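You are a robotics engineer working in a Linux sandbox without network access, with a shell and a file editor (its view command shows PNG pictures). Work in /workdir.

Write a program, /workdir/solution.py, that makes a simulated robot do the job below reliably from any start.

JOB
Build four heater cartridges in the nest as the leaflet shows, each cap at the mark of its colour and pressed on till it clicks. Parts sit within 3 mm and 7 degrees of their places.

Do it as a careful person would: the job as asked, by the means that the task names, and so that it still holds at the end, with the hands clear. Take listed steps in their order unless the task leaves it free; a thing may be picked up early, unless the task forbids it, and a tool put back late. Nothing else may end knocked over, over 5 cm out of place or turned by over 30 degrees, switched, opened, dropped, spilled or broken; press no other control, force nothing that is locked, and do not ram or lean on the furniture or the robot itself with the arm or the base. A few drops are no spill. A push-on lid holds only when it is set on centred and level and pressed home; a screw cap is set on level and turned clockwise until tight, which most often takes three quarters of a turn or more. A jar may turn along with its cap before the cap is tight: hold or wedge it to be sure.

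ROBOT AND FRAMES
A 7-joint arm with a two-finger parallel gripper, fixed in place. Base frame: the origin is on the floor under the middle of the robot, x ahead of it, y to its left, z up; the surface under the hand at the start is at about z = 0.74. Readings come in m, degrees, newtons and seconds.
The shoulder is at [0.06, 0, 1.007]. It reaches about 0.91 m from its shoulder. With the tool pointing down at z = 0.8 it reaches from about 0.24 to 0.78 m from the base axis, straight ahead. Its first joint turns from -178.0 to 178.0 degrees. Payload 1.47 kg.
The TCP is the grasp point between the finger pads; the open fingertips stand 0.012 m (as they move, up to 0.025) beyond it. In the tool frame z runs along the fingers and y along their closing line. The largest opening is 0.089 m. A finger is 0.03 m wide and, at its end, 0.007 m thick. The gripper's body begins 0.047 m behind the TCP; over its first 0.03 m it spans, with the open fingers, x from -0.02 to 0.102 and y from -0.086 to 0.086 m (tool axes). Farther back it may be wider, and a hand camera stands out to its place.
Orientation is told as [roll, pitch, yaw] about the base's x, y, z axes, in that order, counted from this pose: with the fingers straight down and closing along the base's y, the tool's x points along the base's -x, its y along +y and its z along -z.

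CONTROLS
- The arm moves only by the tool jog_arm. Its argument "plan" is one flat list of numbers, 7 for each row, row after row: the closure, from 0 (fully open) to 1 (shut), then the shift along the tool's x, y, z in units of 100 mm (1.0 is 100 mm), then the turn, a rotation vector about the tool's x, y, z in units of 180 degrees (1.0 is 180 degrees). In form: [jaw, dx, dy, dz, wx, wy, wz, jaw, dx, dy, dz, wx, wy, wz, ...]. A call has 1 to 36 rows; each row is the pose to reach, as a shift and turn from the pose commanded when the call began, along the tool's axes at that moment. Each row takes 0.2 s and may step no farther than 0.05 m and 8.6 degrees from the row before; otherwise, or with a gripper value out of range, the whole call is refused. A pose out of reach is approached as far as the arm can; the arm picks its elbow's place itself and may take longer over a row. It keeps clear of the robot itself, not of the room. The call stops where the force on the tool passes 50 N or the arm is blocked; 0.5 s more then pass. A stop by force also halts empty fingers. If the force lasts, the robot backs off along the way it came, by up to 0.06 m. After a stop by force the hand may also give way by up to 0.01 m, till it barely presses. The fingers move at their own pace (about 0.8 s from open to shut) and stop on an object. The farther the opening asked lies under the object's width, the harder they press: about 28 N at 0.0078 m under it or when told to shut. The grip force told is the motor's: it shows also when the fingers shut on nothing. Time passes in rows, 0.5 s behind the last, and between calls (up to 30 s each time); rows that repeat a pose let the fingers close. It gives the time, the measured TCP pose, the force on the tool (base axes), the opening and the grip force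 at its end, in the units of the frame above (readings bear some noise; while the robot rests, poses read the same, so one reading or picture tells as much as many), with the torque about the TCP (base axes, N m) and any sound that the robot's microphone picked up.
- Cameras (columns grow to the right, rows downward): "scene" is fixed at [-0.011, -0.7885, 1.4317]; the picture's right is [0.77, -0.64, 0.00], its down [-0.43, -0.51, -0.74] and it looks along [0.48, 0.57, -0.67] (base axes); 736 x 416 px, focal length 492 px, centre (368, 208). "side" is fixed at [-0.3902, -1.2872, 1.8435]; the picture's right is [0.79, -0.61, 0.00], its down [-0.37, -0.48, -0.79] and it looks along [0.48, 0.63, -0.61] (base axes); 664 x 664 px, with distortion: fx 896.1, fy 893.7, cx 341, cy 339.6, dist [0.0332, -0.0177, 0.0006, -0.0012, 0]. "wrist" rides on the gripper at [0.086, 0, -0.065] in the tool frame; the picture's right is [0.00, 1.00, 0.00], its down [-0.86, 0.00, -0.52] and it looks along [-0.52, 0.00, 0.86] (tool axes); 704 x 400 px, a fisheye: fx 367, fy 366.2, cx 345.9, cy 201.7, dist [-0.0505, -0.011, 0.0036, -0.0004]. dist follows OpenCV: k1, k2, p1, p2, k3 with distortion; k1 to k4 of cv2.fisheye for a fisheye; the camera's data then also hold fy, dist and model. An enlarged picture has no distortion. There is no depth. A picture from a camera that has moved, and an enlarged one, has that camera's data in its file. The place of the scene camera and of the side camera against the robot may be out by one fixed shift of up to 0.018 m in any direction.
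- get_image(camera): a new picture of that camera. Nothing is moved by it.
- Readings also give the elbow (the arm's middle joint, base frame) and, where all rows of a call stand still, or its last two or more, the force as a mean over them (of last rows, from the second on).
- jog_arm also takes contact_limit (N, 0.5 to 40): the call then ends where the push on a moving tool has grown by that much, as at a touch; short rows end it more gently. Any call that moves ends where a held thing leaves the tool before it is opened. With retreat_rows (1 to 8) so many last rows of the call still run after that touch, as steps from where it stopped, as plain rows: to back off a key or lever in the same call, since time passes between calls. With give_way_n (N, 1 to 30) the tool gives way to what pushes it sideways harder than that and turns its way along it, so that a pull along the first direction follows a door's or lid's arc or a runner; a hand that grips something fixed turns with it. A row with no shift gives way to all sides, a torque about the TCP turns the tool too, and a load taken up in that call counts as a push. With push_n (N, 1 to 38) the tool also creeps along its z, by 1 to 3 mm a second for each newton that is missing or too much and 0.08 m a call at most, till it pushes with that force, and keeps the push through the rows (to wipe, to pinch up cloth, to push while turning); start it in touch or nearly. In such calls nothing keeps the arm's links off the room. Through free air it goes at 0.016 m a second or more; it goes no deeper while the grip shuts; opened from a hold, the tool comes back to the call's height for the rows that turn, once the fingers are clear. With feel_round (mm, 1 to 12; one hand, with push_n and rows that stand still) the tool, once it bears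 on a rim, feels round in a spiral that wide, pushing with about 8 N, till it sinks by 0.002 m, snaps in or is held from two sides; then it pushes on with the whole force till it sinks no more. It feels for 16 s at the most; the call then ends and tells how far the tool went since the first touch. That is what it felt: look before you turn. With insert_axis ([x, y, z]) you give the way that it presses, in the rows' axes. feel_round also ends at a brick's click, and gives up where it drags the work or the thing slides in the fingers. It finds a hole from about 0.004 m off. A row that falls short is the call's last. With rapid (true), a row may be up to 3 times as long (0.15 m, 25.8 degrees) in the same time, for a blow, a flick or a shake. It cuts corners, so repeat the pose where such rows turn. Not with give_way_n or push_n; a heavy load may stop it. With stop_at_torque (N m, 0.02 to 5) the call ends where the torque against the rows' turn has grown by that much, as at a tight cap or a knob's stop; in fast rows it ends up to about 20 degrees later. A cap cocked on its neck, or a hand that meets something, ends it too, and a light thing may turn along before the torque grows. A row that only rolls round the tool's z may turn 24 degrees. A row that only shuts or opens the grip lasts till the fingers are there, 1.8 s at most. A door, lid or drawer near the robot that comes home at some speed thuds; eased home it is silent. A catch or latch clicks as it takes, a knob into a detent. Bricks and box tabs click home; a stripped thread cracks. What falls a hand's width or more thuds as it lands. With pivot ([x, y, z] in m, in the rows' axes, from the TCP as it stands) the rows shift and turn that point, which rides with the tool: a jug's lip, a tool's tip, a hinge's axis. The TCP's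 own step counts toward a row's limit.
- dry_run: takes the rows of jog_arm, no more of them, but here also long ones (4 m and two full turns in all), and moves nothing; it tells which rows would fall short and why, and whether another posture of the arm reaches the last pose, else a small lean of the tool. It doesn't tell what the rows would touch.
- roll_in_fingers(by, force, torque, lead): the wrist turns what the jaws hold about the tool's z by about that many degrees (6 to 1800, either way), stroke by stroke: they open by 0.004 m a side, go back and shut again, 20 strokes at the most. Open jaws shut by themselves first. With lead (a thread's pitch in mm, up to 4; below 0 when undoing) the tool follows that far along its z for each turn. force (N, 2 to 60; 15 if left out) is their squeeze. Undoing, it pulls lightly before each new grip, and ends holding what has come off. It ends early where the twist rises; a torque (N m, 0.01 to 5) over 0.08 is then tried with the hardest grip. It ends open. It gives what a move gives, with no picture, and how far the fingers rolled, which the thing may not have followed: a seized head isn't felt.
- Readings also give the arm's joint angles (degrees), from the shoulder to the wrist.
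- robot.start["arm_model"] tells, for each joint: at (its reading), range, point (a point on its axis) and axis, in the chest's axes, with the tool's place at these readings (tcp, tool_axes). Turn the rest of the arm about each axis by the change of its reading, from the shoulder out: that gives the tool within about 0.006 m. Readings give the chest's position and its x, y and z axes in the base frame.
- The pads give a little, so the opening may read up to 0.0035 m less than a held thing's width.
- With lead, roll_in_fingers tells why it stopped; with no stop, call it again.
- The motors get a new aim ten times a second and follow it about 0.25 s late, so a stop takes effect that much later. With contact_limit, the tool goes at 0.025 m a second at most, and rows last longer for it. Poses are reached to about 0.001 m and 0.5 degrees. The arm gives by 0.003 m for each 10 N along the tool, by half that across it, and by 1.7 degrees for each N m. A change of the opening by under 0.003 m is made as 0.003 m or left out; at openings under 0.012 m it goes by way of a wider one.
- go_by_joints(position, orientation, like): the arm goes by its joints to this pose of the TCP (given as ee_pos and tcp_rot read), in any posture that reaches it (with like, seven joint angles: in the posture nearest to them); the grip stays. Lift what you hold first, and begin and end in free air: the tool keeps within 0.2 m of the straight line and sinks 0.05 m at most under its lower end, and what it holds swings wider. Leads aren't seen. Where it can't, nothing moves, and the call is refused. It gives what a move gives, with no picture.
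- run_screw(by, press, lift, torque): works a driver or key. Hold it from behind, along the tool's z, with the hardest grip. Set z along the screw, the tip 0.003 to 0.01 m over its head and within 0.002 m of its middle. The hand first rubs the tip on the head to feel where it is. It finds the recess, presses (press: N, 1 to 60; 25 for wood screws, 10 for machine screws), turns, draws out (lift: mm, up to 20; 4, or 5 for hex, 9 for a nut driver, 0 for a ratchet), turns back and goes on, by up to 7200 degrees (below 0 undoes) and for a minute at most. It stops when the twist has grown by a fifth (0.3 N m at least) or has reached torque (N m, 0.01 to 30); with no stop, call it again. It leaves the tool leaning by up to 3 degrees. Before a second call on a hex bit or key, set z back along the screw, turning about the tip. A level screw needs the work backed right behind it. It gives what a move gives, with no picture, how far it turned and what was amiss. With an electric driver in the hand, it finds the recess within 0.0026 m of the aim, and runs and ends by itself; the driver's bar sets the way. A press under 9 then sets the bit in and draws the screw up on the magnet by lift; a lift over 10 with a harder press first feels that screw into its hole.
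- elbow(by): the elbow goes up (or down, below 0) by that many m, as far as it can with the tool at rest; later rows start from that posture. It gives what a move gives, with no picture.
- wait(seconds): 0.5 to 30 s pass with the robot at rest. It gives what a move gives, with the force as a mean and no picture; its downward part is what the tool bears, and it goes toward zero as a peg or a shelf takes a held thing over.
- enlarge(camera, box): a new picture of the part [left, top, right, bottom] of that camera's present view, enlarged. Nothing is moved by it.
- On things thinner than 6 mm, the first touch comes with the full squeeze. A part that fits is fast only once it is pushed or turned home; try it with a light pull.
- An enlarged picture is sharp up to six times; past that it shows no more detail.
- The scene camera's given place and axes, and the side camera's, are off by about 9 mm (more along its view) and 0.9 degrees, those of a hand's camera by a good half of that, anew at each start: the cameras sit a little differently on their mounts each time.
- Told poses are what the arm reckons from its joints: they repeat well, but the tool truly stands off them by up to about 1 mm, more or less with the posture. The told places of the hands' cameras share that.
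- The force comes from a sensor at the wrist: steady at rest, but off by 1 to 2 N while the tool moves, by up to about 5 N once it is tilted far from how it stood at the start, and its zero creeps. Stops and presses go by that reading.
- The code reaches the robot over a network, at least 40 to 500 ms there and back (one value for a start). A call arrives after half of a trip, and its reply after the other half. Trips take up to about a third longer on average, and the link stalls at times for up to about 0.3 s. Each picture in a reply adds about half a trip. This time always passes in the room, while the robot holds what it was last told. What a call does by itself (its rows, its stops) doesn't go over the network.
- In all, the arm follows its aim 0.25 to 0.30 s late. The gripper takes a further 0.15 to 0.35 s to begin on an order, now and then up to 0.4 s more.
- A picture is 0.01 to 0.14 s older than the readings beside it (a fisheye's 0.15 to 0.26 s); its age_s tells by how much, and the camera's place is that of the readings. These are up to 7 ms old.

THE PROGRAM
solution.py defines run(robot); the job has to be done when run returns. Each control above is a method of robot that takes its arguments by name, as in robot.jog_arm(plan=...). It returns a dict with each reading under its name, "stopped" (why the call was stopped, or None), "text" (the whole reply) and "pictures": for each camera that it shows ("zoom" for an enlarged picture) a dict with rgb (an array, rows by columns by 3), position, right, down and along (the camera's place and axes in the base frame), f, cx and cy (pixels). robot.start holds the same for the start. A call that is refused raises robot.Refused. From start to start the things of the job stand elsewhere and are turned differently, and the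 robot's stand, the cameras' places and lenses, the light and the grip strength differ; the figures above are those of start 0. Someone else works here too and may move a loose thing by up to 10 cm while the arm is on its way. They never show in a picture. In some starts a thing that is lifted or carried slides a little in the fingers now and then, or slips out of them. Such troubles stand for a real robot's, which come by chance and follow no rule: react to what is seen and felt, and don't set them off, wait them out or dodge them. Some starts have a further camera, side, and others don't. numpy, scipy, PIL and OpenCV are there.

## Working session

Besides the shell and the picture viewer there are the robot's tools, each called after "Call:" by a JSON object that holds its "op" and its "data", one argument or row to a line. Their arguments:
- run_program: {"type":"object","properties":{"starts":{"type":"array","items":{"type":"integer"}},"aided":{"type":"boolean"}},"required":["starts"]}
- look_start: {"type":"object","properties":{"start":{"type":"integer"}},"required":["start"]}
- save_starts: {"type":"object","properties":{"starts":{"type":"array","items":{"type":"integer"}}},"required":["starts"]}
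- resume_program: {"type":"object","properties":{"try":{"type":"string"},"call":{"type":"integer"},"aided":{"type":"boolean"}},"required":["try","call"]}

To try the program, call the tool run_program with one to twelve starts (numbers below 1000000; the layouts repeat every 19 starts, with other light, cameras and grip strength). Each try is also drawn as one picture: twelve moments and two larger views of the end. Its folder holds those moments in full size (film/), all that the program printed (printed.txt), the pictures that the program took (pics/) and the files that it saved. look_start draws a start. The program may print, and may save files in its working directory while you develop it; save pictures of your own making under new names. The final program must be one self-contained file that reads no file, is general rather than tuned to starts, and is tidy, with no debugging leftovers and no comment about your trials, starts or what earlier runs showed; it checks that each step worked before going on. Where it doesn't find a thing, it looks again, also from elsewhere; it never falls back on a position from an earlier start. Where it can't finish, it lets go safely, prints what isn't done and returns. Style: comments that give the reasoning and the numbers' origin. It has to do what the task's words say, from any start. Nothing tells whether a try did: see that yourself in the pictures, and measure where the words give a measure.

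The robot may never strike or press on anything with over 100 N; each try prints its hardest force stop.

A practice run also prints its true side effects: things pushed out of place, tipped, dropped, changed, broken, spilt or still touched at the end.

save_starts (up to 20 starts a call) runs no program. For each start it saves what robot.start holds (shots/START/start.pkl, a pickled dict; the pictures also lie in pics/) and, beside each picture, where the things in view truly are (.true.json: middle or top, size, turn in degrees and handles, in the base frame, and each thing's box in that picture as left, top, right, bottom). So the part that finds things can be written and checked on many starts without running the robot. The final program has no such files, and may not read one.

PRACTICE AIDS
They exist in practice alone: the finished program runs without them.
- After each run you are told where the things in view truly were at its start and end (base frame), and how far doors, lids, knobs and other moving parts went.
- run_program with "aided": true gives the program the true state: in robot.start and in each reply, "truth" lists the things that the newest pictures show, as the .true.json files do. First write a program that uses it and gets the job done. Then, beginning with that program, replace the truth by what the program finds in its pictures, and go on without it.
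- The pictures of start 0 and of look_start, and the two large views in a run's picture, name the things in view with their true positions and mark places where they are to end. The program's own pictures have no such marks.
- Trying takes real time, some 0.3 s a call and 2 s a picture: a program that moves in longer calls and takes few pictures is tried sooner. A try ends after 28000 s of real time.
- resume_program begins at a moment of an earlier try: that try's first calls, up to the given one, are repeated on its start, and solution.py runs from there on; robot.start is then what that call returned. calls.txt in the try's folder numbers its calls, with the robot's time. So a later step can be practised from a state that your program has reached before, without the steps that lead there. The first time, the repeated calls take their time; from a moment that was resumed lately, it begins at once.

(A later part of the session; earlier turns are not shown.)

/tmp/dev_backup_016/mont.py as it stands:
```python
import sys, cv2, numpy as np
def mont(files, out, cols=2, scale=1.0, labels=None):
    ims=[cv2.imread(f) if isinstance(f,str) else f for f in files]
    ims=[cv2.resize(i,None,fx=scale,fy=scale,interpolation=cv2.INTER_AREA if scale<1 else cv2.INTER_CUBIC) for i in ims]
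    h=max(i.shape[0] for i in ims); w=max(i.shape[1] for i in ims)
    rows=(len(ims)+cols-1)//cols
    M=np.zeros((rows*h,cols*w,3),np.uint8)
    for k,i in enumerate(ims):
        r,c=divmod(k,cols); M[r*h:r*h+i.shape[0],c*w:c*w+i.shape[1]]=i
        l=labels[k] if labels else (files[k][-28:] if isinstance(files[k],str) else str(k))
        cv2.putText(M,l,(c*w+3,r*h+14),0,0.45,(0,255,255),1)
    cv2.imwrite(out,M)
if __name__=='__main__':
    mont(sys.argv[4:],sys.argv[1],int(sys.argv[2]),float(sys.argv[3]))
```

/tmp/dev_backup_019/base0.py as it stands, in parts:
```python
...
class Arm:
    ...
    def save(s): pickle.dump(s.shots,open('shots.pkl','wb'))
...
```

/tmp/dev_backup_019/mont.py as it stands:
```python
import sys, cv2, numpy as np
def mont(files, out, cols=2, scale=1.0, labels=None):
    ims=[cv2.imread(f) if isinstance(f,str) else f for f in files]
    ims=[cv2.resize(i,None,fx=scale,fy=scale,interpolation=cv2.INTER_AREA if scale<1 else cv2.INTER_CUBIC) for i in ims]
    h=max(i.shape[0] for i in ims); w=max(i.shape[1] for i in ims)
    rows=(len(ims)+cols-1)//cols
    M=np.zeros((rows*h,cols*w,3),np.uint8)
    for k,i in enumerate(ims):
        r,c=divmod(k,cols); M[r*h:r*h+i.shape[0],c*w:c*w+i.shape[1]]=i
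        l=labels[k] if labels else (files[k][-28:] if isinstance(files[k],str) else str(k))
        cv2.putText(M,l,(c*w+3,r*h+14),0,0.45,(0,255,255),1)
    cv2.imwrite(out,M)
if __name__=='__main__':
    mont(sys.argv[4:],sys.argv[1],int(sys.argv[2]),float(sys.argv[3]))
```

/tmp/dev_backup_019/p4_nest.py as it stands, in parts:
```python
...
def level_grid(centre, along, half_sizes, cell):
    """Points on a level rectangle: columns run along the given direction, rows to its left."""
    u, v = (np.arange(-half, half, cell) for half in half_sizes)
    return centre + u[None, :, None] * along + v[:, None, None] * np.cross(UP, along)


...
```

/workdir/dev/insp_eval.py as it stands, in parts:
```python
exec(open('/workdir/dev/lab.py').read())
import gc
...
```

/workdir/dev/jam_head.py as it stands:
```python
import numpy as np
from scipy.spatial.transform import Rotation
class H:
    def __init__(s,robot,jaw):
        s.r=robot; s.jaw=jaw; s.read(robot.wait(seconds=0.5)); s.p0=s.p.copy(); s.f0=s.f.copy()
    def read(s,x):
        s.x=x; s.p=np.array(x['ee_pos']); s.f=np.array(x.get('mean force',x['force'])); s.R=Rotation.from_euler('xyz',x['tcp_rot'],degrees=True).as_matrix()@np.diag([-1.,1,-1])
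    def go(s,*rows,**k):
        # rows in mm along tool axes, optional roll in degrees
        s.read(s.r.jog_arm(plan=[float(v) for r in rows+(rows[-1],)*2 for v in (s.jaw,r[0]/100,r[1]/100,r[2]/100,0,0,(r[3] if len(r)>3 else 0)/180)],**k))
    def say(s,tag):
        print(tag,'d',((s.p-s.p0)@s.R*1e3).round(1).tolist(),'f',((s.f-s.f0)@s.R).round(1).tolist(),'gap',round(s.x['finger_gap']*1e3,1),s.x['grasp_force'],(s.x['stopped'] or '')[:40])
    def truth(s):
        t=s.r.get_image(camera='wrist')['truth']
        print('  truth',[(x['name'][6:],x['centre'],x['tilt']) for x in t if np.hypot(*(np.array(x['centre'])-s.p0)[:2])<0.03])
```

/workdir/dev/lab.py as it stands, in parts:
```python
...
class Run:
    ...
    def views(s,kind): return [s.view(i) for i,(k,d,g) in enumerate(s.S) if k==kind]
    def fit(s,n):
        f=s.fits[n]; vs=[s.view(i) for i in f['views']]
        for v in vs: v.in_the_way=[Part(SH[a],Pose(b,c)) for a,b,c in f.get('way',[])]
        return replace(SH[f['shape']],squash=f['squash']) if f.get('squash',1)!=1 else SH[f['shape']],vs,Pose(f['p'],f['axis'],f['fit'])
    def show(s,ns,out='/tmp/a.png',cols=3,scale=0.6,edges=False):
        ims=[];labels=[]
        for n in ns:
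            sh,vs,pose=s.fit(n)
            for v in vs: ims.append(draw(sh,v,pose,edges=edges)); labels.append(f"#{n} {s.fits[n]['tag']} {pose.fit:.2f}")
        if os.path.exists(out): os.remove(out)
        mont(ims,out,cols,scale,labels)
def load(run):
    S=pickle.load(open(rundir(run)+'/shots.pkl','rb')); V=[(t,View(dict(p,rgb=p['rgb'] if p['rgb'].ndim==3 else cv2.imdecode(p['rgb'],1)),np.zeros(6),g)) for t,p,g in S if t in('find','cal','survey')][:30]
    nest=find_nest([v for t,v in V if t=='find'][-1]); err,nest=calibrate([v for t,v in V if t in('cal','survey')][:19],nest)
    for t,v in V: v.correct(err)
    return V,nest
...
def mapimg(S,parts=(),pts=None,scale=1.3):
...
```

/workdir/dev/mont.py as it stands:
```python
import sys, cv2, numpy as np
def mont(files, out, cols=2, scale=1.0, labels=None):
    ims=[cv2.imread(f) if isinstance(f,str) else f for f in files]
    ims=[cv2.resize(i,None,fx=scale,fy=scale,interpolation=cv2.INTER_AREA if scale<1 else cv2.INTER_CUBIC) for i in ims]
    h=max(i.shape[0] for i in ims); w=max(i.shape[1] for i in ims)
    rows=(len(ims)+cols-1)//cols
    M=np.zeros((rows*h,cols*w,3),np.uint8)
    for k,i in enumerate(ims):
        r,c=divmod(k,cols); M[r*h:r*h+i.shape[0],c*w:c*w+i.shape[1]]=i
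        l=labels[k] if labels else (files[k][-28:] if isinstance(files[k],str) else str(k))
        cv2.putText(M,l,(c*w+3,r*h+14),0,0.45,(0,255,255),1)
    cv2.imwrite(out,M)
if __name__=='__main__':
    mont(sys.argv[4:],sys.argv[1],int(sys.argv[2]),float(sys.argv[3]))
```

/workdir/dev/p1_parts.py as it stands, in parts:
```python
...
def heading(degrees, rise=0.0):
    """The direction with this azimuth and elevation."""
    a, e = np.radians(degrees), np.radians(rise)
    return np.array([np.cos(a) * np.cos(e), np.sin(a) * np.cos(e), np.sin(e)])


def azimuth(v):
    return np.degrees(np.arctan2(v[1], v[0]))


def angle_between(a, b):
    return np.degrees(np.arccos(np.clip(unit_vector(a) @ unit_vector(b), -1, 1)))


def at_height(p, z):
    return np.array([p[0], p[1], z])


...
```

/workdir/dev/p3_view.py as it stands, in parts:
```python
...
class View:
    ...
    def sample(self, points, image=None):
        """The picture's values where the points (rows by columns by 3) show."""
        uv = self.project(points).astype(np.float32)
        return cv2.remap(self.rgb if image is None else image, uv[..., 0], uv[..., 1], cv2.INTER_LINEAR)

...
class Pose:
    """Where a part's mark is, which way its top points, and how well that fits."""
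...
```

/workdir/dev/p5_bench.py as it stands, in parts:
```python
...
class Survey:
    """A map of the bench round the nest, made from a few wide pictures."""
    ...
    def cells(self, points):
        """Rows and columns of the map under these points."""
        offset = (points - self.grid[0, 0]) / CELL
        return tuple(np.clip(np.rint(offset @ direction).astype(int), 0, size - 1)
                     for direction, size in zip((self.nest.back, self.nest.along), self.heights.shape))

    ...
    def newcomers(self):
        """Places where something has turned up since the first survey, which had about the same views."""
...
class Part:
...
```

Call:
{"op": "resume_program", "data": {
  "try": "030_start16",
  "call": 637,
  "aided": true
}}

```text
start 16: the program ran to its end; ended at 1038 s after 19 calls; force stops 0; side effects: car shell0 is still touched; picture: runs/031_start16/film.png
truly, at the start (base frame, m): large shell middle [0.205, 0.595, 0.775], turned -16.0 degrees; large wick middle [0.184, 0.521, 0.766], turned -16.0 degrees; large unit middle [0.555, 0.364, 0.75], turned -158.0 degrees; brass contact middle [0.595, 0.063, 0.75], turned -41.0 degrees; large shell middle [0.258, 0.583, 0.775], turned -16.0 degrees; large wick middle [0.235, 0.503, 0.766], turned -16.0 degrees; large unit middle [0.51, 0.165, 0.75], turned 122.0 degrees; brass contact middle [0.631, 0.023, 0.75], turned -41.0 degrees; large shell middle [0.308, 0.562, 0.775], turned -16.0 degrees; large wick middle [0.287, 0.486, 0.766], turned -16.0 degrees; large unit middle [0.824, 0.273, 0.75], turned -86.0 degrees; brass contact middle [0.675, -0.009, 0.75], turned -41.0 degrees; large shell middle [0.362, 0.553, 0.775], turned -16.0 degrees; large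 wick middle [0.341, 0.478, 0.766], turned -16.0 degrees; large unit middle [0.67, 0.298, 0.75], turned -159.0 degrees; brass contact middle [0.717, -0.043, 0.75], turned -41.0 degrees
truly, at the end (base frame, m): large shell middle [0.45, 0.389, 0.777], turned -57.0 degrees; large wick middle [0.194, 0.492, 0.756], turned -77.0 degrees; large unit middle [0.564, 0.366, 0.75], turned -152.0 degrees; brass contact middle [0.595, 0.063, 0.75], turned -41.0 degrees; large shell middle [0.491, 0.348, 0.777], turned -85.0 degrees; large wick middle [0.426, 0.401, 0.792], turned -11.0 degrees; large unit middle [0.51, 0.165, 0.75], turned 122.0 degrees; brass contact middle [0.631, 0.023, 0.75], turned -41.0 degrees; large shell middle [0.572, 0.266, 0.777], turned -55.0 degrees; large wick middle [0.337, 0.497, 0.766], turned -15.0 degrees; large unit middle [0.824, 0.273, 0.75], turned -86.0 degrees; brass contact middle [0.675, -0.009, 0.75], turned -41.0 degrees; large shell middle [0.532, 0.307, 0.777], turned -47.0 degrees; large wick middle [0.572, 0.265, 0.77], turned -45.0 degrees; large unit middle [0.703, 0.296, 0.75], turned -17.0 degrees; brass contact middle [0.717, -0.043, 0.75], turned -41.0 degrees
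start d [0.0, 0.0, 0.0] f [0.0, 0.0, 0.0] gap 17.5 0.1 
  truth [('shell', [0.45, 0.389, 0.777], 0), ('wick', [0.427, 0.401, 0.792], 0)]
open d [-0.0, 0.0, 0.1] f [0.1, 0.0, 0.4] gap 33.5 0.0 
  truth [('shell', [0.45, 0.389, 0.777], 0), ('wick', [0.427, 0.401, 0.792], 0)]
  truth [('shell', [0.45, 0.389, 0.777], 0), ('wick', [0.427, 0.401, 0.792], 0)]
touch d [-0.0, 0.2, -9.3] f [0.2, -0.0, 0.3] gap 7.3 0.0 
push d [-0.0, 0.3, -7.5] f [0.0, 0.1, 0.5] gap 7.3 0.1 
push d [-0.1, 0.4, -5.7] f [0.1, 0.0, 0.6] gap 7.3 0.0 
push d [0.1, 0.5, -3.4] f [-0.0, -0.1, 0.5] gap 7.3 0.1 
push d [0.1, 0.5, -1.6] f [-0.1, -0.3, 0.2] gap 7.3 0.1 
push d [-0.0, 0.5, 0.3] f [0.0, -0.1, 0.5] gap 7.3 0.1 
push d [0.0, 0.6, 2.3] f [0.0, 0.1, 0.5] gap 7.3 0.0 
push d [-0.1, 0.6, 4.6] f [0.2, -0.3, 0.5] gap 7.3 0.1 
push d [0.1, 0.2, 6.0] f [0.2, 0.3, -1.1] gap 7.3 0.5 
  truth [('shell', [0.45, 0.389, 0.777], 0), ('wick', [0.426, 0.401, 0.792], 0)]
```

```bash
cd /workdir && grep -m1 -A3 "held wick" runs/030_start9/log.txt | cut -c1-150; t=$(grep -m1 "held wick" runs/030_start9/log.txt | sed 's/.* t\([0-9]*\) .*/\1/'); awk -v t=$t '$2>t-2 && $2<t+7' runs/030_start9/calls.txt; awk -v t=$t '$1>t-2 && $1<t+7' runs/030_start9/reads.txt | cut -d' ' -f1-7,15-
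```

```text
  #26 t310 held wick fit 0.82 p [0.6077 0.2327 0.8648] off-vertical 0.2 hand [-0.5  0.3  9.6] 
  #27 t310 target shell fit 0.84 p [0.6077 0.2305 0.8082] off-vertical 0.0 
    lowered: short -0.2 aim-bore [ 0.  -0.8] err [0.2 0.1] f [-0.1  0.3  0. ] False
  #28 t316 held wick fit 0.80 p [0.6079 0.231  0.8255] off-vertical 0.3 hand [-0.1  0.3  9.3] 
200 308.6 s jog_arm
201 309.8 s wait
202 310.1 s enlarge
203 311.9 s jog_arm
204 314.2 s jog_arm
205 315.5 s wait
206 315.7 s enlarge
308.6 0.6084 0.2324 0.8744 -0.2 0 -159.9 -0.1 0.4 -0.1 0.0194 6
309.8 0.6083 0.2324 0.8744 -0.2 0 -159.9 0 0.1 0 0.0194 5.7
311.9 0.6081 0.2303 0.8687 -0.2 0 -159.9 -0.2 0.3 0.1 0.0194 5.8
314.2 0.6083 0.2304 0.8345 -0.2 0 -159.9 -0.1 0.3 0 0.0194 5.9
315.5 0.6084 0.2304 0.8348 -0.2 0 -159.9 -0.1 0.3 0.2 0.0194 5.7
```

```bash
cd /workdir && cat >> dev/jam_head.py <<'E'
    def at(s): return (s.p-s.p0)@s.R*1e3
    def to(s,x,y,z,**k):
        d=np.array([x,y,z])-s.at(); s.go(tuple(d),**k)
    def state(s):
        t=s.r.get_image(camera='wrist')['truth']
        near=[x for x in t if np.hypot(*(np.array(x['centre'])-s.p0)[:2])<0.025]
        sh=[x for x in near if 'shell' in x['name']][0]; w=[x for x in near if 'wick' in x['name']][0]
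        d=(np.array(w['centre'])-sh['centre'])@s.R*1e3
        return round((sh['centre'][2]-0.777)*1e3), round(d[2]+53), w['tilt'], d[:2].round().tolist()
E
cat dev/jam_head.py - > solution.py <<'E'
def run(robot):
    h=H(robot,1-17.4/89); print(h.state())
    for ox,oy in ((-1,0),(-1.5,0),(1.5,0),(0,1.5),(-2,0),(2,0),(0,-2),(-1.5,1.5),(-2.5,0),(2.5,0),(0,2.5)):
        h.to(ox,oy,0); h.go((0,0,30),contact_limit=5); z=h.at(); a=h.state()
        if z[2]>28: print((ox,oy),'in',a,(h.f-h.f0).round(1)); h.to(0,0,30); h.to(0,0,0); b=h.state()
        else: h.to(ox,oy,0); b=h.state(); print((ox,oy),'CAUGHT',z.round(1),a,'lifted',b)
        if b[0]>1:
            for x,y in ((0,0),(2,0),(-2,0),(0,2),(0,-2),(0,0)):
                h.to(x,y,0); b=h.state(); print('   wiggle',x,y,b,((h.f-h.f0)@h.R).round(1))
                if b[0]<1: break
        if b[0]>1 or b[2]>5 or abs(b[1]+7)>4: print('stop',b); break
E
```

```text
(no output)
```

Call:
{"op": "resume_program", "data": {
  "try": "030_start9",
  "call": 203,
  "aided": true
}}

```text
start 9: the program ran to its end; ended at 329 s after 19 calls; force stops 0; side effects: car wick2 is still touched; picture: runs/032_start9/film.png
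truly, at the start (base frame, m): large shell middle [0.255, 0.524, 0.775], turned -40.0 degrees; large wick middle [0.206, 0.465, 0.766], turned -40.0 degrees; large unit middle [0.616, 0.391, 0.75], turned -126.0 degrees; brass contact middle [0.608, 0.018, 0.75], turned -42.0 degrees; large shell middle [0.299, 0.491, 0.775], turned -40.0 degrees; large wick middle [0.245, 0.427, 0.766], turned -40.0 degrees; large unit middle [0.854, 0.193, 0.75], turned 53.0 degrees; brass contact middle [0.644, -0.024, 0.75], turned -42.0 degrees; large shell middle [0.336, 0.451, 0.775], turned -40.0 degrees; large wick middle [0.285, 0.391, 0.766], turned -40.0 degrees; large unit middle [0.54, 0.113, 0.75], turned -83.0 degrees; brass contact middle [0.687, -0.056, 0.75], turned -42.0 degrees; large shell middle [0.381, 0.421, 0.775], turned -40.0 degrees; large wick middle [0.331, 0.361, 0.766], turned -40.0 degrees; large unit middle [0.681, 0.293, 0.75], turned 18.0 degrees; brass contact middle [0.728, -0.092, 0.75], turned -42.0 degrees
truly, at the end (base frame, m): large shell middle [0.485, 0.354, 0.777], turned -70.0 degrees; large wick middle [0.206, 0.465, 0.766], turned -40.0 degrees; large unit middle [0.616, 0.391, 0.75], turned -126.0 degrees; brass contact middle [0.608, 0.018, 0.75], turned -42.0 degrees; large shell middle [0.526, 0.313, 0.777], turned -70.0 degrees; large wick middle [0.245, 0.427, 0.766], turned -40.0 degrees; large unit middle [0.854, 0.193, 0.75], turned 53.0 degrees; brass contact middle [0.644, -0.024, 0.75], turned -42.0 degrees; large shell middle [0.608, 0.23, 0.789], turned -82.0 degrees; large wick middle [0.607, 0.23, 0.84], turned -82.0 degrees; large unit middle [0.54, 0.113, 0.75], turned -83.0 degrees; brass contact middle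 [0.687, -0.056, 0.75], turned -42.0 degrees; large shell middle [0.567, 0.272, 0.777], turned -60.0 degrees; large wick middle [0.331, 0.361, 0.766], turned -40.0 degrees; large unit middle [0.681, 0.293, 0.75], turned 18.0 degrees; brass contact middle [0.728, -0.092, 0.75], turned -42.0 degrees
(0, -6, 0, [0.0, -0.0])
(-1, 0) CAUGHT [-0.4  0.1  9.3] (3, 2, 0, [-2.0, -1.0]) lifted (12, 2, 0, [-2.0, -1.0])
   wiggle 0 0 (12, 2, 1, [-1.0, -1.0]) [-0.  -0.   0.2]
   wiggle 2 0 (12, 2, 1, [-1.0, -1.0]) [-0.3 -0.1  0.1]
   wiggle -2 0 (12, 2, 0, [-2.0, 0.0]) [0.1 0.1 0.2]
   wiggle 0 2 (12, 2, 0, [-1.0, 0.0]) [-0.2 -0.2  0.1]
   wiggle 0 -2 (11, 2, 0, [-2.0, -2.0]) [-0.2  0.2  0.2]
   wiggle 0 0 (12, 2, 0, [-1.0, 0.0]) [-0.1  0.1  0.1]
stop (12, 2, 0, [-1.0, 0.0])
```

```bash
cd /workdir && cat dev/jam_head.py - > solution.py <<'E'
def run(robot):
    h=H(robot,1-17.4/89); print(h.state())
    for ox,oy in ((-1,0),(-1.5,0),(1.5,0),(0,1.5),(-1,0),(-2,0),(2,0),(0,-2),(-1.5,1.5),(-2.5,0),(2.5,0),(0,2.5)):
        h.to(ox,oy,3); h.go(*[(0,0,0.5*i) for i in range(1,21)],contact_limit=1.0); z=h.at(); a=h.state(); st=h.x['stopped']
        if not st:
            h.go((0,0,17),contact_limit=5); print((ox,oy),'in',h.at().round(1),h.state()); h.to(0,0,30); h.to(0,0,0); b=h.state()
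        else: h.to(ox,oy,0); b=h.state(); print((ox,oy),'CAUGHT',z.round(1),a,'lifted',b)
        if b[0]>1:
            for i in range(14):
                h.go((0,0,2)); h.say('push'); 
            print(h.state())
            h.jaw=1-34/89; h.go((0,0,0)); h.go((0,0,0)); print('open',h.state())
            h.go((0,0,-35)); h.jaw=1-8/89; h.go((0,0,0)); h.go((0,0,0))
            h.go((0,0,30),contact_limit=1.5); h.say('touch')
            for i in range(8):
                h.go((0,0,2)); h.say('press')
            print(h.state())
        if b[0]>1 or b[2]>5 or abs(b[1]+7)>4: print('stop',b); break
E
```

```text
(no output)
```

Call:
{"op": "resume_program", "data": {
  "try": "030_start9",
  "call": 203,
  "aided": true
}}

```text
start 9: the program ran to its end; ended at 362 s after 38 calls; force stops 0; side effects: car shell2 is still touched; picture: runs/033_start9/film.png
truly, at the start (base frame, m): large shell middle [0.255, 0.524, 0.775], turned -40.0 degrees; large wick middle [0.206, 0.465, 0.766], turned -40.0 degrees; large unit middle [0.616, 0.391, 0.75], turned -126.0 degrees; brass contact middle [0.608, 0.018, 0.75], turned -42.0 degrees; large shell middle [0.299, 0.491, 0.775], turned -40.0 degrees; large wick middle [0.245, 0.427, 0.766], turned -40.0 degrees; large unit middle [0.854, 0.193, 0.75], turned 53.0 degrees; brass contact middle [0.644, -0.024, 0.75], turned -42.0 degrees; large shell middle [0.336, 0.451, 0.775], turned -40.0 degrees; large wick middle [0.285, 0.391, 0.766], turned -40.0 degrees; large unit middle [0.54, 0.113, 0.75], turned -83.0 degrees; brass contact middle [0.687, -0.056, 0.75], turned -42.0 degrees; large shell middle [0.381, 0.421, 0.775], turned -40.0 degrees; large wick middle [0.331, 0.361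, 0.766], turned -40.0 degrees; large unit middle [0.681, 0.293, 0.75], turned 18.0 degrees; brass contact middle [0.728, -0.092, 0.75], turned -42.0 degrees
truly, at the end (base frame, m): large shell middle [0.485, 0.354, 0.777], turned -70.0 degrees; large wick middle [0.206, 0.465, 0.766], turned -40.0 degrees; large unit middle [0.616, 0.391, 0.75], turned -126.0 degrees; brass contact middle [0.608, 0.018, 0.75], turned -42.0 degrees; large shell middle [0.526, 0.313, 0.777], turned -70.0 degrees; large wick middle [0.245, 0.427, 0.766], turned -40.0 degrees; large unit middle [0.854, 0.193, 0.75], turned 53.0 degrees; brass contact middle [0.644, -0.024, 0.75], turned -42.0 degrees; large shell middle [0.608, 0.231, 0.777], turned -84.0 degrees; large wick middle [0.608, 0.232, 0.77], turned -83.0 degrees; large unit middle [0.54, 0.113, 0.75], turned -83.0 degrees; brass contact middle [0.687, -0.056, 0.75], turned -42.0 degrees; large shell middle [0.567, 0.272, 0.777], turned -60.0 degrees; large wick middle [0.331, 0.361, 0.766], turned -40.0 degrees; large unit middle [0.681, 0.293, 0.75], turned 18.0 degrees; brass contact middle [0.728, -0.092, 0.75], turned -42.0 degrees
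(0, -6, 0, [0.0, -0.0])
(-1, 0) CAUGHT [-0.7  0.5  8.7] (0, 2, 0, [-1.0, 0.0]) lifted (9, 3, 0, [-1.0, 0.0])
push d [-1.8, -0.6, 2.0] f [0.1, 0.2, 0.1] gap 19.8 7.0 
push d [-1.8, -0.4, 4.0] f [0.0, 0.1, 0.1] gap 19.8 7.3 
push d [-1.6, -0.5, 6.2] f [0.0, 0.2, 0.1] gap 19.8 7.1 
push d [-1.4, -0.4, 8.2] f [-0.1, 0.1, 0.0] gap 19.8 6.7 
push d [-1.0, -0.2, 8.4] f [-0.1, 0.2, -1.7] gap 19.8 6.8 
push d [-0.1, -0.2, 8.9] f [0.2, 0.3, -4.6] gap 19.8 7.4 
push d [0.4, -0.3, 9.6] f [0.3, 0.4, -6.5] gap 20.1 7.3 
push d [0.4, 0.2, 11.3] f [0.7, 0.2, -6.7] gap 19.8 7.0 
push d [0.0, -0.2, 12.5] f [0.9, 0.2, -7.1] gap 19.8 7.3 
push d [0.6, -0.3, 14.6] f [0.9, 0.4, -7.3] gap 19.8 6.8 
push d [0.6, -0.1, 16.6] f [1.2, 0.2, -7.8] gap 19.8 7.3 
push d [0.9, -0.3, 18.5] f [1.5, 0.2, -7.6] gap 19.8 7.4 
push d [0.7, -0.2, 21.2] f [1.3, 0.1, -6.7] gap 19.4 6.3 
push d [0.6, -0.6, 23.0] f [1.8, 0.1, -6.5] gap 19.4 6.0 
(1, 8, 15, [3.0, -0.0])
open (0, 60, 0, [0.0, -1.0])
touch d [-1.2, -0.8, 23.1] f [-0.3, 0.1, 0.1] gap 8.4 0.1 
press d [-1.1, -0.7, 25.0] f [-0.2, 0.1, 0.1] gap 8.4 0.1 
press d [-1.2, -0.5, 26.8] f [-0.2, 0.2, 0.0] gap 8.4 0.0 
press d [-0.8, -0.5, 29.0] f [-0.2, 0.2, -0.1] gap 8.4 0.1 
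press d [-0.9, -0.5, 31.1] f [-0.2, 0.1, -0.1] gap 8.4 0.0 
press d [-0.7, -0.3, 33.0] f [-0.2, 0.1, -0.1] gap 8.4 0.1 
press d [-0.9, -0.4, 34.8] f [-0.3, 0.1, -0.0] gap 8.4 0.1 
press d [-0.4, -0.2, 35.9] f [-0.3, 0.2, -1.9] gap 8.4 0.1 
press d [-0.2, -0.3, 35.9] f [-1.5, 0.2, -5.6] gap 8.4 0.2 
(0, 60, 0, [0.0, -1.0])
stop (9, 3, 0, [-1.0, 0.0])
```

```bash
cd /workdir && cat dev/jam_head.py - > solution.py <<'E'
def run(robot):
    h=H(robot,1-17.4/89); print(h.state()); R0=h.R.copy()
    def to(x,y,z,roll,**k):
        d=(h.p0+R0@np.array([x,y,z])/1e3-h.p)@h.R*1e3; now=np.degrees(Rotation.from_matrix(R0.T@h.R).as_rotvec()[2])
        n=1+int(abs(roll-now)/8)
        h.go(*[(*(d*i/n),(roll-now)*i/n) for i in range(1,n+1)],**k)
    for ox,oy in ((-1,0),(-1.5,0),(1.5,0),(0,1.5),(-1,0),(-2,0),(2,0),(0,-2),(-1.5,1.5),(-2.5,0),(2.5,0),(0,2.5)):
        to(ox,oy,0,-16); h.go(*[(0,0,3*i,6*i) for i in range(1,11)],contact_limit=5); z=h.at(); a=h.state(); st=h.x['stopped']
        if not st:
            print((ox,oy),'in',z.round(1),a); to(0,0,30,44); to(0,0,0,44); b=h.state()
        else: h.go((0,0,-z[2])); b=h.state(); print((ox,oy),'CAUGHT',z.round(1),a,'lifted',b)
        if b[0]>1:
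            h.go((0,0,14),contact_limit=3); print(h.state())
            h.jaw=1-34/89; h.go((0,0,0)); h.go((0,0,0)); print('open',h.state())
            h.go((0,0,-35)); h.jaw=1-8/89; h.go((0,0,0)); h.go((0,0,0))
            h.go((0,0,30),contact_limit=1.5); h.say('touch')
            for i in range(8):
                h.go((0,0,2)); h.say('press')
            print(h.state())
        if b[0]>1 or b[2]>5 or abs(b[1]+7)>4: print('stop',b); break
E
```

```text
(no output)
```

Call:
{"op": "resume_program", "data": {
  "try": "030_start9",
  "call": 203,
  "aided": true
}}

```text
start 9: the program ran to its end; ended at 343 s after 25 calls; force stops 0; side effects: none; picture: runs/034_start9/film.png
truly, at the start (base frame, m): large shell middle [0.255, 0.524, 0.775], turned -40.0 degrees; large wick middle [0.206, 0.465, 0.766], turned -40.0 degrees; large unit middle [0.616, 0.391, 0.75], turned -126.0 degrees; brass contact middle [0.608, 0.018, 0.75], turned -42.0 degrees; large shell middle [0.299, 0.491, 0.775], turned -40.0 degrees; large wick middle [0.245, 0.427, 0.766], turned -40.0 degrees; large unit middle [0.854, 0.193, 0.75], turned 53.0 degrees; brass contact middle [0.644, -0.024, 0.75], turned -42.0 degrees; large shell middle [0.336, 0.451, 0.775], turned -40.0 degrees; large wick middle [0.285, 0.391, 0.766], turned -40.0 degrees; large unit middle [0.54, 0.113, 0.75], turned -83.0 degrees; brass contact middle [0.687, -0.056, 0.75], turned -42.0 degrees; large shell middle [0.381, 0.421, 0.775], turned -40.0 degrees; large wick middle [0.331, 0.361, 0.766], turned -40.0 degrees; large unit middle [0.681, 0.293, 0.75], turned 18.0 degrees; brass contact middle [0.728, -0.092, 0.75], turned -42.0 degrees
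truly, at the end (base frame, m): large shell middle [0.485, 0.354, 0.777], turned -70.0 degrees; large wick middle [0.206, 0.465, 0.766], turned -40.0 degrees; large unit middle [0.616, 0.391, 0.75], turned -126.0 degrees; brass contact middle [0.608, 0.018, 0.75], turned -42.0 degrees; large shell middle [0.526, 0.313, 0.777], turned -70.0 degrees; large wick middle [0.245, 0.427, 0.766], turned -40.0 degrees; large unit middle [0.854, 0.193, 0.75], turned 53.0 degrees; brass contact middle [0.644, -0.024, 0.75], turned -42.0 degrees; large shell middle [0.608, 0.231, 0.777], turned -88.0 degrees; large wick middle [0.608, 0.231, 0.77], turned -86.0 degrees; large unit middle [0.54, 0.113, 0.75], turned -83.0 degrees; brass contact middle [0.687, -0.056, 0.75], turned -42.0 degrees; large shell middle [0.567, 0.272, 0.777], turned -60.0 degrees; large wick middle [0.331, 0.361, 0.766], turned -40.0 degrees; large unit middle [0.681, 0.293, 0.75], turned 18.0 degrees; brass contact middle [0.728, -0.092, 0.75], turned -42.0 degrees
(0, -6, 0, [0.0, -0.0])
(-1, 0) CAUGHT [-0.4  0.2  9.2] (0, 2, 3, [-1.0, -0.0]) lifted (9, 2, 3, [-1.0, -0.0])
(0, 2, 3, [-1.0, -1.0])
open (0, 60, 0, [-0.0, 0.0])
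touch d [0.0, 0.2, 4.5] f [0.0, 0.0, 0.0] gap 6.8 0.0 
press d [0.2, 0.2, 6.6] f [-0.1, 0.1, -0.0] gap 6.8 0.0 
press d [-0.1, 0.2, 8.3] f [-0.1, 0.2, -0.1] gap 6.8 0.1 
press d [0.4, 0.3, 10.7] f [-0.2, 0.0, 0.1] gap 6.8 0.1 
press d [0.5, 0.2, 12.5] f [-0.2, 0.1, 0.0] gap 6.8 0.0 
press d [0.2, 0.1, 14.3] f [-0.2, 0.1, -0.0] gap 6.8 0.0 
press d [0.2, 0.0, 16.0] f [-0.2, 0.0, -0.1] gap 6.8 0.1 
press d [0.4, 0.2, 18.0] f [-0.2, 0.1, -0.1] gap 6.8 0.1 
press d [0.3, 0.1, 20.3] f [-0.2, 0.0, -0.1] gap 6.8 0.0 
(0, 60, 0, [-0.0, 0.0])
stop (9, 2, 3, [-1.0, -0.0])
```

```bash
cd /workdir; ls runs/030_start9/film | tail -4; sed -n 386,412p runs/030_start9/log.txt | cut -c1-130; sed -n 346,388p runs/030_start16/log.txt | grep -v -E "seated|stock" | cut -c1-150
```

```text
08_2232s.png
09_2605s.png
10_3044s.png
11_3526s.png
cap red: at [ 0.7311 -0.0061  0.7612] [0. 0. 1.] fit 0.75 tilt -0 [ 0.  0. 12.] cost 0.3 
  #215 t2661 pick cap fit 0.93 p [ 0.7309 -0.0063  0.762 ] off-vertical 0.0 
    grip 32.7 27.3 f [-0.18  0.44  0.44]
DROPPED cap 0.81 [0.482 0.36  0.91 ]
    heard thud, thud 2674.1
red cap: the cap is not in the fingers; looking again
  #216 t2681 seated cap fit 0.26 p [0.4821 0.3548 0.8172] off-vertical 0.0 off [-2.7  0.4  0. ]
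  #217 t2681 seated cap fit 0.25 p [0.4822 0.3571 0.8195] off-vertical 0.0 off [-2.5  2.7  2.3]
  #218 t2746 inspect cap fit 0.89 p [0.5668 0.2722 0.8177] off-vertical 0.0 
  #219 t2746 inspect cap fit 0.18 p [0.6039 0.281  0.7709] off-vertical 92.9 wiped
  #220 t2764 inspect cap fit 0.87 p [0.567  0.2721 0.8172] off-vertical 0.0 
  #221 t2764 inspect cap fit 0.33 p [0.5517 0.2551 0.7862] off-vertical 102.3 wiped
  #222 t2784 inspect cap fit 0.72 p [0.6076 0.2311 0.7749] off-vertical 8.7 
  #223 t2784 inspect cap fit 0.13 p [0.6262 0.2295 0.786 ] off-vertical 104.4 wiped
  #224 t2801 inspect cap fit 0.35 p [0.5708 0.287  0.7554] off-vertical 93.5 
  #225 t2801 inspect cap fit 0.33 p [0.5758 0.2819 0.7562] off-vertical 93.5 wiped
  #226 t2817 inspect cap fit 0.40 p [0.5385 0.3191 0.7519] off-vertical 91.9 
  #227 t2817 inspect cap fit 0.51 p [0.5797 0.2776 0.7415] off-vertical 85.7 wiped
  #228 t2833 inspect cap fit 0.54 p [0.5349 0.3235 0.748 ] off-vertical 90.7 
  #229 t2833 inspect cap fit 0.52 p [0.5365 0.3215 0.7275] off-vertical 87.9 wiped
  #230 t2848 inspect cap fit 0.48 p [0.4841 0.354  0.7736] off-vertical 6.0 
  #231 t2848 inspect cap fit 0.35 p [0.4698 0.3392 0.7681] off-vertical 98.7 wiped
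  #232 t2884 inspect cap fit 0.19 p [1.0356 0.2179 0.7918] off-vertical 130.4 
  #233 t2896 inspect cap fit 0.90 p [0.5257 0.3133 0.8173] off-vertical 0.0 
  #234 t2896 inspect cap fit 0.35 p [0.5107 0.2981 0.7691] off-vertical 91.1 wiped
  #235 t2914 inspect cap fit 0.21 p [0.6505 0.1113 0.765 ] off-vertical 15.5 
  #236 t2926 inspect cap fit 0.26 p [0.778  0.3772 0.8119] off-vertical 102.0 
DROPPED cap 0.78 [0.478 0.37  0.886]
yellow cap: the cap is not in the fingers; looking again
  #182 t2529 inspect wick fit 0.52 p [0.4252 0.2099 0.7838] off-vertical 0.0 
  #183 t2544 inspect cap fit 0.84 p [0.5321 0.3058 0.8167] off-vertical 0.0 
  #184 t2544 inspect cap fit 0.33 p [0.5913 0.2915 0.7511] off-vertical 87.7 wiped
  #185 t2563 inspect cap fit 0.51 p [0.4911 0.3455 0.7868] off-vertical 0.0 
  #186 t2563 inspect cap fit 0.33 p [0.5169 0.2909 0.7683] off-vertical 94.7 wiped
  #187 t2582 inspect cap fit 0.56 p [0.4907 0.3463 0.7735] off-vertical 5.3 
  #188 t2582 inspect cap fit 0.52 p [0.4766 0.3302 0.7614] off-vertical 96.9 wiped
rake cap at [0.4766 0.3302 0.7614] [ 0.7   0.7  -0.12] way [-0.77 -0.64  0.  ] cost 8.6 lean 25 facing -30 depth 43
    edge 24.8 f [-0.2 -0.6  3. ]
    edge 24.9 f [1.2 1.2 2.6]
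    edge 24.8 f [1.7 0.9 2.9]
    edge 24.7 f [1.1 0.7 2.8]
    edge 24.8 f [-0.4 -0.7  2.8]
    edge 18.1 f [-0.5 -0.6  2.2]
    edge 12.6 f [-0.2 -0.4  2.9]
    edge 3.6 f [0.4 0.4 0.3]
    edge 3.8 f [0.1 0.3 0.1]
    edge 3.8 f [0.2 0.2 0.5]
    edge 3.7 f [-0.2  0.2  0.4]
  #189 t2646 inspect cap fit 0.33 p [0.4656 0.3184 0.7596] off-vertical 96.3 
  #190 t2646 inspect cap fit 0.40 p [0.465  0.3178 0.7609] off-vertical 93.3 wiped
yellow cap: the cap did not come along with the fingers; looking again
  #193 t2731 inspect cap fit 0.89 p [0.5324 0.3058 0.8175] off-vertical 0.0 
  #194 t2731 inspect cap fit 0.21 p [0.5369 0.3009 0.789 ] off-vertical 8.1 wiped
  #195 t2750 inspect cap fit 0.68 p [0.4913 0.3467 0.7743] off-vertical 6.7 
yellow cap: there is no room or reach to get at the cap; looking again
  #198 t2832 inspect wick fit 0.53 p [0.425  0.2097 0.7844] off-vertical 3.2 
  #199 t2850 inspect cap fit 0.86 p [0.5324 0.3058 0.8172] off-vertical 0.0 
  #200 t2850 inspect cap fit 0.31 p [0.5863 0.2965 0.7513] off-vertical 87.8 wiped
  #201 t2866 inspect cap fit 0.68 p [0.4908 0.3463 0.775 ] off-vertical 6.1 
yellow cap: there is no room or reach to get at the cap; looking again
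```

```bash
cd /workdir && python3 - <<'E'
exec(open('dev/lab.py').read())
ims=[]
for run in ('030_start9','030_start16'):
    r=Run(run); V,nest=load(run); sv=r.views('survey')
    k=-11 if run=='030_start9' else -11
    S0=Survey(sv[:11],nest); S=Survey(sv[k:],nest,S0); 
    im=mapimg(S,scale=1.3); 
    for i,p in enumerate(S.newcomers()[:12]):
        rr,c=S.cells(p); cv2.putText(im,str(i),(int(c*1.3),int((S.heights.shape[0]-rr)*1.3)),0,0.4,(0,255,255),1)
    ims.append(im); del r
os.remove('/tmp/a.png'); cv2.imwrite('/tmp/a.png',np.hstack(ims))
E
ls runs/030_start9/ runs/030_start9/film
```

```text
runs/030_start9/:
calls.txt
film
film.png
log.txt
pics
printed.txt
reads.txt
shots.pkl
solution.py

runs/030_start9/film:
00_0s.png
01_76s.png
02_192s.png
03_299s.png
04_566s.png
05_868s.png
06_1195s.png
07_1637s.png
08_2232s.png
09_2605s.png
10_3044s.png
11_3526s.png<string>:48: RuntimeWarning: All-NaN slice encountered
```

View /tmp/a.png

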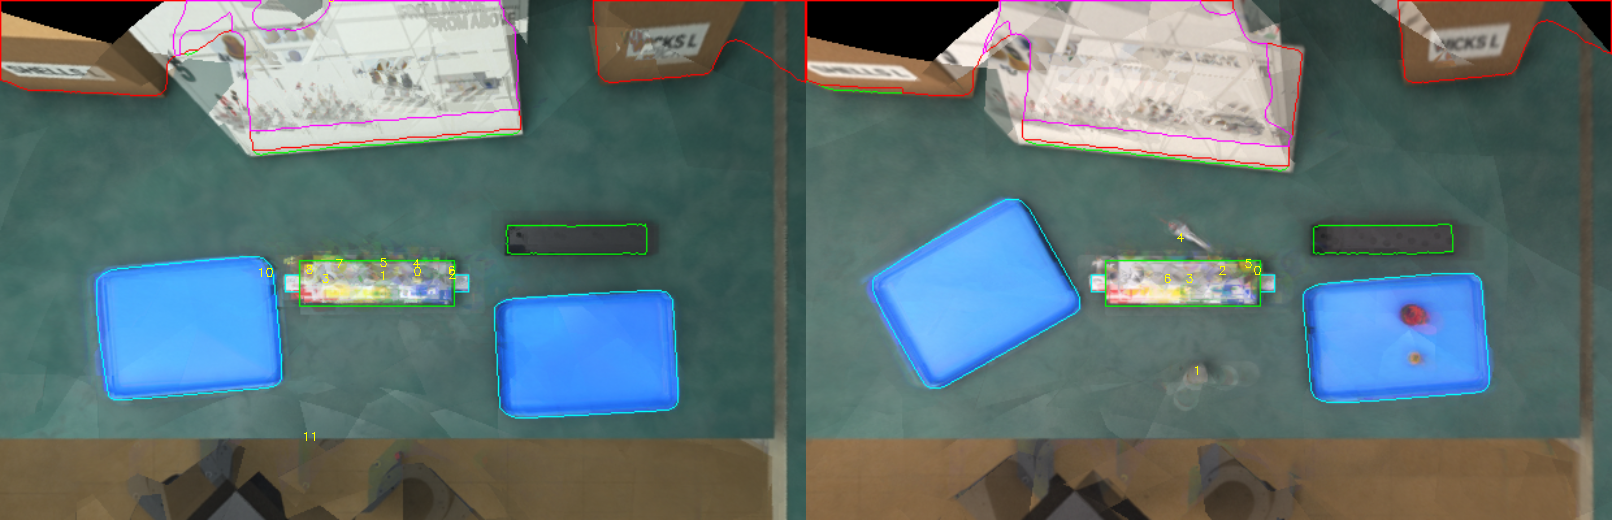

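View /workdir/runs/030_start9/film/11_3526s.png

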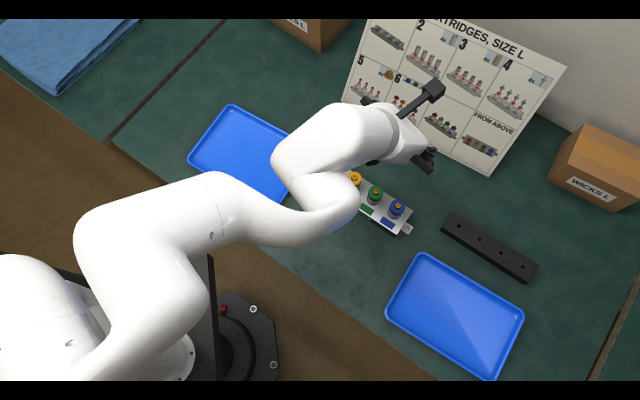

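```bash
cd /workdir && grep -n heard runs/030_start16/log.txt | grep -v snap | cut -c1-80; cat > /tmp/w7.py <<'E'
exec(open('dev/lab.py').read())
run='030_start14'
r=Run(run); V,nest=load(run); sv=r.views('survey')
S0=Survey(sv[:11],nest)
f=r.fits[111]; part=Part(UNIT,Pose(f['p'],f['axis']))
RD=np.loadtxt(r.dir+'/reads.txt')
for t0 in (1637,1721,1802,1921):
    k=np.flatnonzero((RD[:,0]>t0)&(RD[:,0]<t0+6))
    j=k[np.argmin(RD[k,3])]; R=Rotation.from_euler('xyz',RD[j,4:7],degrees=True).as_matrix()@FINGERS_DOWN
    print(t0,RD[j,1:7],'part in tool',((f['p']-RD[j,1:4])@R/MM).round(1),'lean',round(angle_between(R[:,2],-UP)),'facing',round(azimuth(R[:,0])), RD[j,14:17])
# profile of the map behind the unit
back=nest.back
for d in range(0,60,4): print(d,round((S0.heights[S0.cells(f['p']+d*MM*back)]-nest.bench)/MM),end='; ')
print('\nback az',azimuth(back))
pickle.dump((S0.heights,nest.middle),open('/tmp/h14.pkl','wb'))
im=mapimg(S0,[part],scale=4); rr,c=S0.cells(f['p']); y=int((S0.heights.shape[0]-rr)*4); x=int(c*4)
sh,vs,pose=r.fit(111)
g=level_grid(at_height(f['p'],nest.bench),nest.along,(0.07,0.07),0.25*MM); ims=[im[y-280:y+280,x-280:x+280]]
for v in vs:
    a=np.ascontiguousarray(v.sample(g)[::-1,:,::-1]); m=(S0.heights[S0.cells(g)]>nest.bench+0.01)[::-1].astype(np.uint8)
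    cv2.drawContours(a,cv2.findContours(m,cv2.RETR_LIST,cv2.CHAIN_APPROX_NONE)[0],-1,(0,0,255),1); ims.append(a)
os.remove('/tmp/a.png'); mont(ims,'/tmp/a.png',3,0.8,['']*3)
E
python3 /tmp/w7.py 2>&1 | grep -v Warn
```

```text
275:    heard thud 1938.2
1637 [   0.5138    0.3834    0.7992  -15.4      38.     -146.3   ] part in tool [-12.7  -2.   51.1] lean 41 facing 34 [-0.4 -0.8  1.8]
1721 [   0.5142    0.3838    0.7996  -15.1      38.     -146.    ] part in tool [-13.4  -2.1  51.1] lean 40 facing 34 [ 0.6 -1.5  2.3]
1802 [   0.5144    0.384     0.7998  -15.7      38.4    -146.3   ] part in tool [-14.1  -1.6  51. ] lean 41 facing 34 [ 0.7 -1.   5. ]
1921 [   0.514     0.3836    0.7994  -15.3      38.     -146.4   ] part in tool [-13.1  -2.1  51.1] lean 41 facing 34 [ 0.2 -1.6  2.4]
0 0; 4 0; 8 0; 12 0; 16 27; 20 40; 24 53; 28 66; 32 79; 36 93; 40 106; 44 119; 48 132; 52 145; 56 159; 
back az 45.030173262230846
```

View /tmp/a.png

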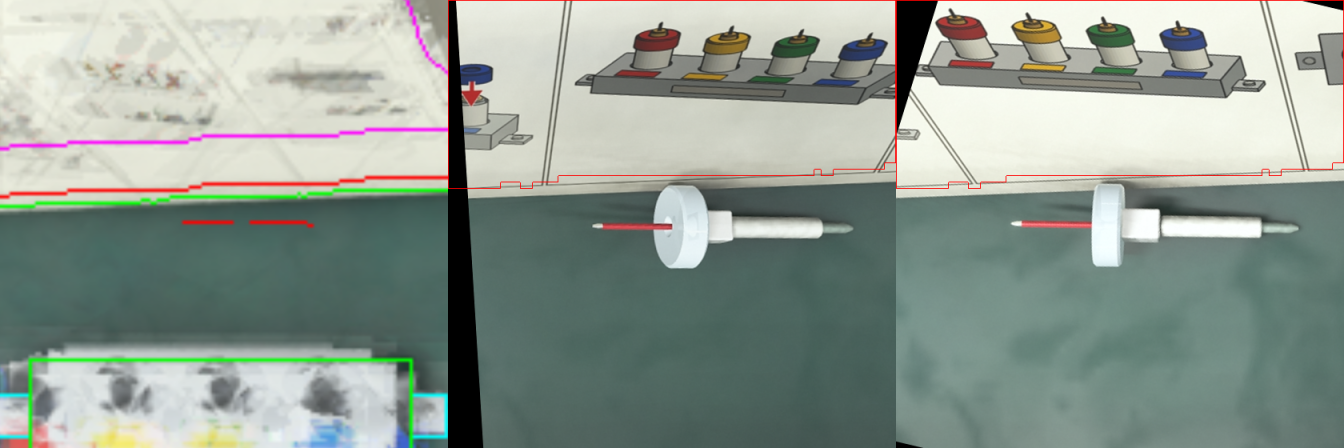

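```bash
cd /workdir && cat > /tmp/w8.py <<'E'
exec(open('dev/lab.py').read())
RD=np.loadtxt('runs/030_start14/reads.txt')
bores={'red':[0.3778,0.39],'yellow':[0.4188,0.349],'green':[0.4599,0.308],'blue':[0.5009,0.267]}
def rep(j):
    p=RD[j,1:4]; R=Rotation.from_euler('xyz',RD[j,4:7],degrees=True).as_matrix()@FINGERS_DOWN
    print('t',RD[j,0],'f',RD[j,14:17],'in tool',(RD[j,14:17]@R).round(1))
    for c,b in bores.items():
        w=(np.array([*b,0.835])-p)@R/MM
        if abs(w[1])<75:
            rim=(np.array([np.array([*b,0.808])+0.0145*heading(a) for a in range(0,360,10)])-p)@R/MM
            k=np.argmin(np.hypot(rim[:,0],rim[:,1])); print('   ',c,'wire tip',w.round(),'r',round(np.hypot(*w[:2])),'rim',rim[k].round(),'r',round(np.hypot(*rim[k,:2])))
for t0 in (1637,1802):
    k=np.flatnonzero((RD[:,0]>t0)&(RD[:,0]<t0+6)); rep(k[np.argmin(RD[k,3])])
k=np.flatnonzero((RD[:,0]>1875)&(RD[:,0]<1905)&(np.linalg.norm(RD[:,14:17],axis=1)>3)); rep(k[0]); rep(k[-1])
k=np.flatnonzero((RD[:,0]>2140)&(RD[:,0]<2300)&(np.linalg.norm(RD[:,14:17],axis=1)>6)); rep(k[0]); rep(k[-1])
E
python3 /tmp/w8.py; ls runs/030_start14/film
```

```text
t 1640.0 f [-0.4 -0.8  1.8] in tool [ 0.5 -0.1 -1.9]
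    yellow wire tip [-55. -47. -79.] r 72 rim [-62. -31. -54.] r 70
    green wire tip [-46.  10. -87.] r 47 rim [-52.  14. -58.] r 54
    blue wire tip [-37.  67. -96.] r 76 rim [-49.  60. -68.] r 78
t 1804.0 f [ 0.7 -1.   5. ] in tool [ 3.1  0.1 -4.1]
    yellow wire tip [-56. -47. -79.] r 73 rim [-63. -32. -54.] r 70
    green wire tip [-47.  10. -88.] r 48 rim [-53.  14. -58.] r 54
    blue wire tip [-38.  66. -96.] r 76 rim [-50.  60. -69.] r 78
t 1888.0 f [4.  3.9 0.2] in tool [4.  1.5 3.6]
    yellow wire tip [-38. -60. -89.] r 71 rim [-51. -49. -63.] r 71
    green wire tip [ -49.   -4. -100.] r 49 rim [-58.  -4. -70.] r 58
    blue wire tip [ -60.   52. -110.] r 79 rim [-71.  42. -83.] r 83
t 1900.0 f [22.3 31.2  8.3] in tool [33.   4.6 20.7]
    yellow wire tip [-34. -57. -70.] r 66 rim [-46. -46. -44.] r 65
    green wire tip [-46.  -1. -81.] r 46 rim [-54.  -1. -51.] r 54
    blue wire tip [-58.  55. -92.] r 80 rim [-69.  45. -64.] r 82
t 2167.0 f [7.5 2.3 0.7] in tool [5.9 1.7 4.9]
    red wire tip [ -61.  -57. -111.] r 84 rim [-72. -48. -84.] r 86
    yellow wire tip [ -50.   -2. -101.] r 50 rim [-59.  -2. -71.] r 59
    green wire tip [-39.  54. -90.] r 67 rim [-51.  43. -64.] r 67
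t 2179.0 f [34.5 15.8  7.6] in tool [32.4  3.3 21. ]
    red wire tip [-58. -56. -91.] r 80 rim [-69. -47. -64.] r 83
    yellow wire tip [-47.  -0. -80.] r 47 rim [-55.  -0. -51.] r 55
    green wire tip [-35.  56. -70.] r 66 rim [-48.  45. -44.] r 65
00_0s.png
01_44s.png
02_123s.png
03_216s.png
04_404s.png
05_632s.png
06_936s.png
07_1154s.png
08_1423s.png
09_1846s.png
10_2287s.png
11_2773s.png
```

```bash
cd /workdir && cat > /tmp/w9.py <<'E'
exec(open('dev/lab.py').read())
import re
P=[]
for d in sorted(glob.glob('runs/0[123]*_start*')):
    if not os.path.exists(d+'/reads.txt') or not os.path.exists(d+'/log.txt') or int(d[5:8])<15: continue
    RD=np.loadtxt(d+'/reads.txt',ndmin=2); L=open(d+'/log.txt').read()
    if RD.shape[1]<19: continue
    R=Rotation.from_euler('xyz',RD[:,4:7],degrees=True).as_matrix()@FINGERS_DOWN
    for m in re.finditer(r't(\d+) seated (shell|unit) fit (\S+) p \[(.*?)\]',L):
        if float(m[3])<0.68: continue
        p=np.array([float(x) for x in m[4].split()]); k=RD[:,0]>float(m[1])
        pts=np.array([p+0.0145*heading(a) for a in range(0,360,30)]) if m[2]=='shell' else np.array([p+h*UP for h in (0.028,0.02,0.012)])
        loc=np.einsum('kpi,kij->kpj',pts[None]-RD[k,None,1:4],R[k])
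        f=np.linalg.norm(RD[k,14:17],axis=1)[:,None]*np.ones(len(pts))
        sel=(loc[...,2]<-0.03)&(np.abs(loc[...,:2]).max(-1)<0.1)
        P.append(np.c_[loc[sel]/MM,f[sel]])
P=np.vstack(P); print(len(P)); np.save('/tmp/free.npy',P)
for z0 in range(-30,-200,-10):
    s=P[(P[:,2]<z0)&(P[:,2]>=z0-10)]
    out=[]
    for y0,y1 in ((0,15),(15,30),(30,45),(45,60)):
        t=s[(np.abs(s[:,1])>=y0)&(np.abs(s[:,1])<y1)&(s[:,0]<0)]
        out.append(f'{t[:,0].max():5.0f}({t[np.argmax(t[:,0]),3]:3.0f}N)' if len(t) else '     -     ')
    print(z0,*out)
E
python3 /tmp/w9.py
```

```text
9185
-30   -27(  1N)   -10(  3N)   -20( 15N)    -1(  3N)
-40   -28(  1N)   -28(  2N)   -28(  2N)   -19(  1N)
-50   -30(  1N)   -52(  3N)   -38(  1N)   -14( 15N)
-60   -46(  1N)   -54(  3N)   -19(  1N)   -20(  1N)
-70   -52( 39N)   -62( 12N)   -32(  1N)   -29(  3N)
-80   -46(  3N)   -69(  6N)   -40(  1N)   -37( 21N)
-90   -48( 12N)   -56(  1N)   -78(  2N)   -31(  1N)
-100   -50(  2N)   -64(  1N)   -74(  0N)   -43(  1N)
-110   -76(  1N)   -75(  1N)   -65(  1N)   -50(  1N)
-120   -95(  1N)   -63(  1N)   -44(  1N)   -43(  1N)
-130   -69(  1N)   -97(  1N)   -49(  1N)   -52(  1N)
-140      -        -79(  1N)   -56(  1N)   -55(  1N)
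-150      -           -        -62(  1N)   -84(  1N)
-160   -93(  2N)   -94(  2N)      -        -67(  1N)
-170   -74(  2N)   -73(  2N)   -98(  2N)      -     
-180   -74(  2N)   -67(  2N)   -66(  2N)   -82(  1N)
-190   -68(  2N)   -48(  3N)   -47(  3N)   -85(  1N)
```

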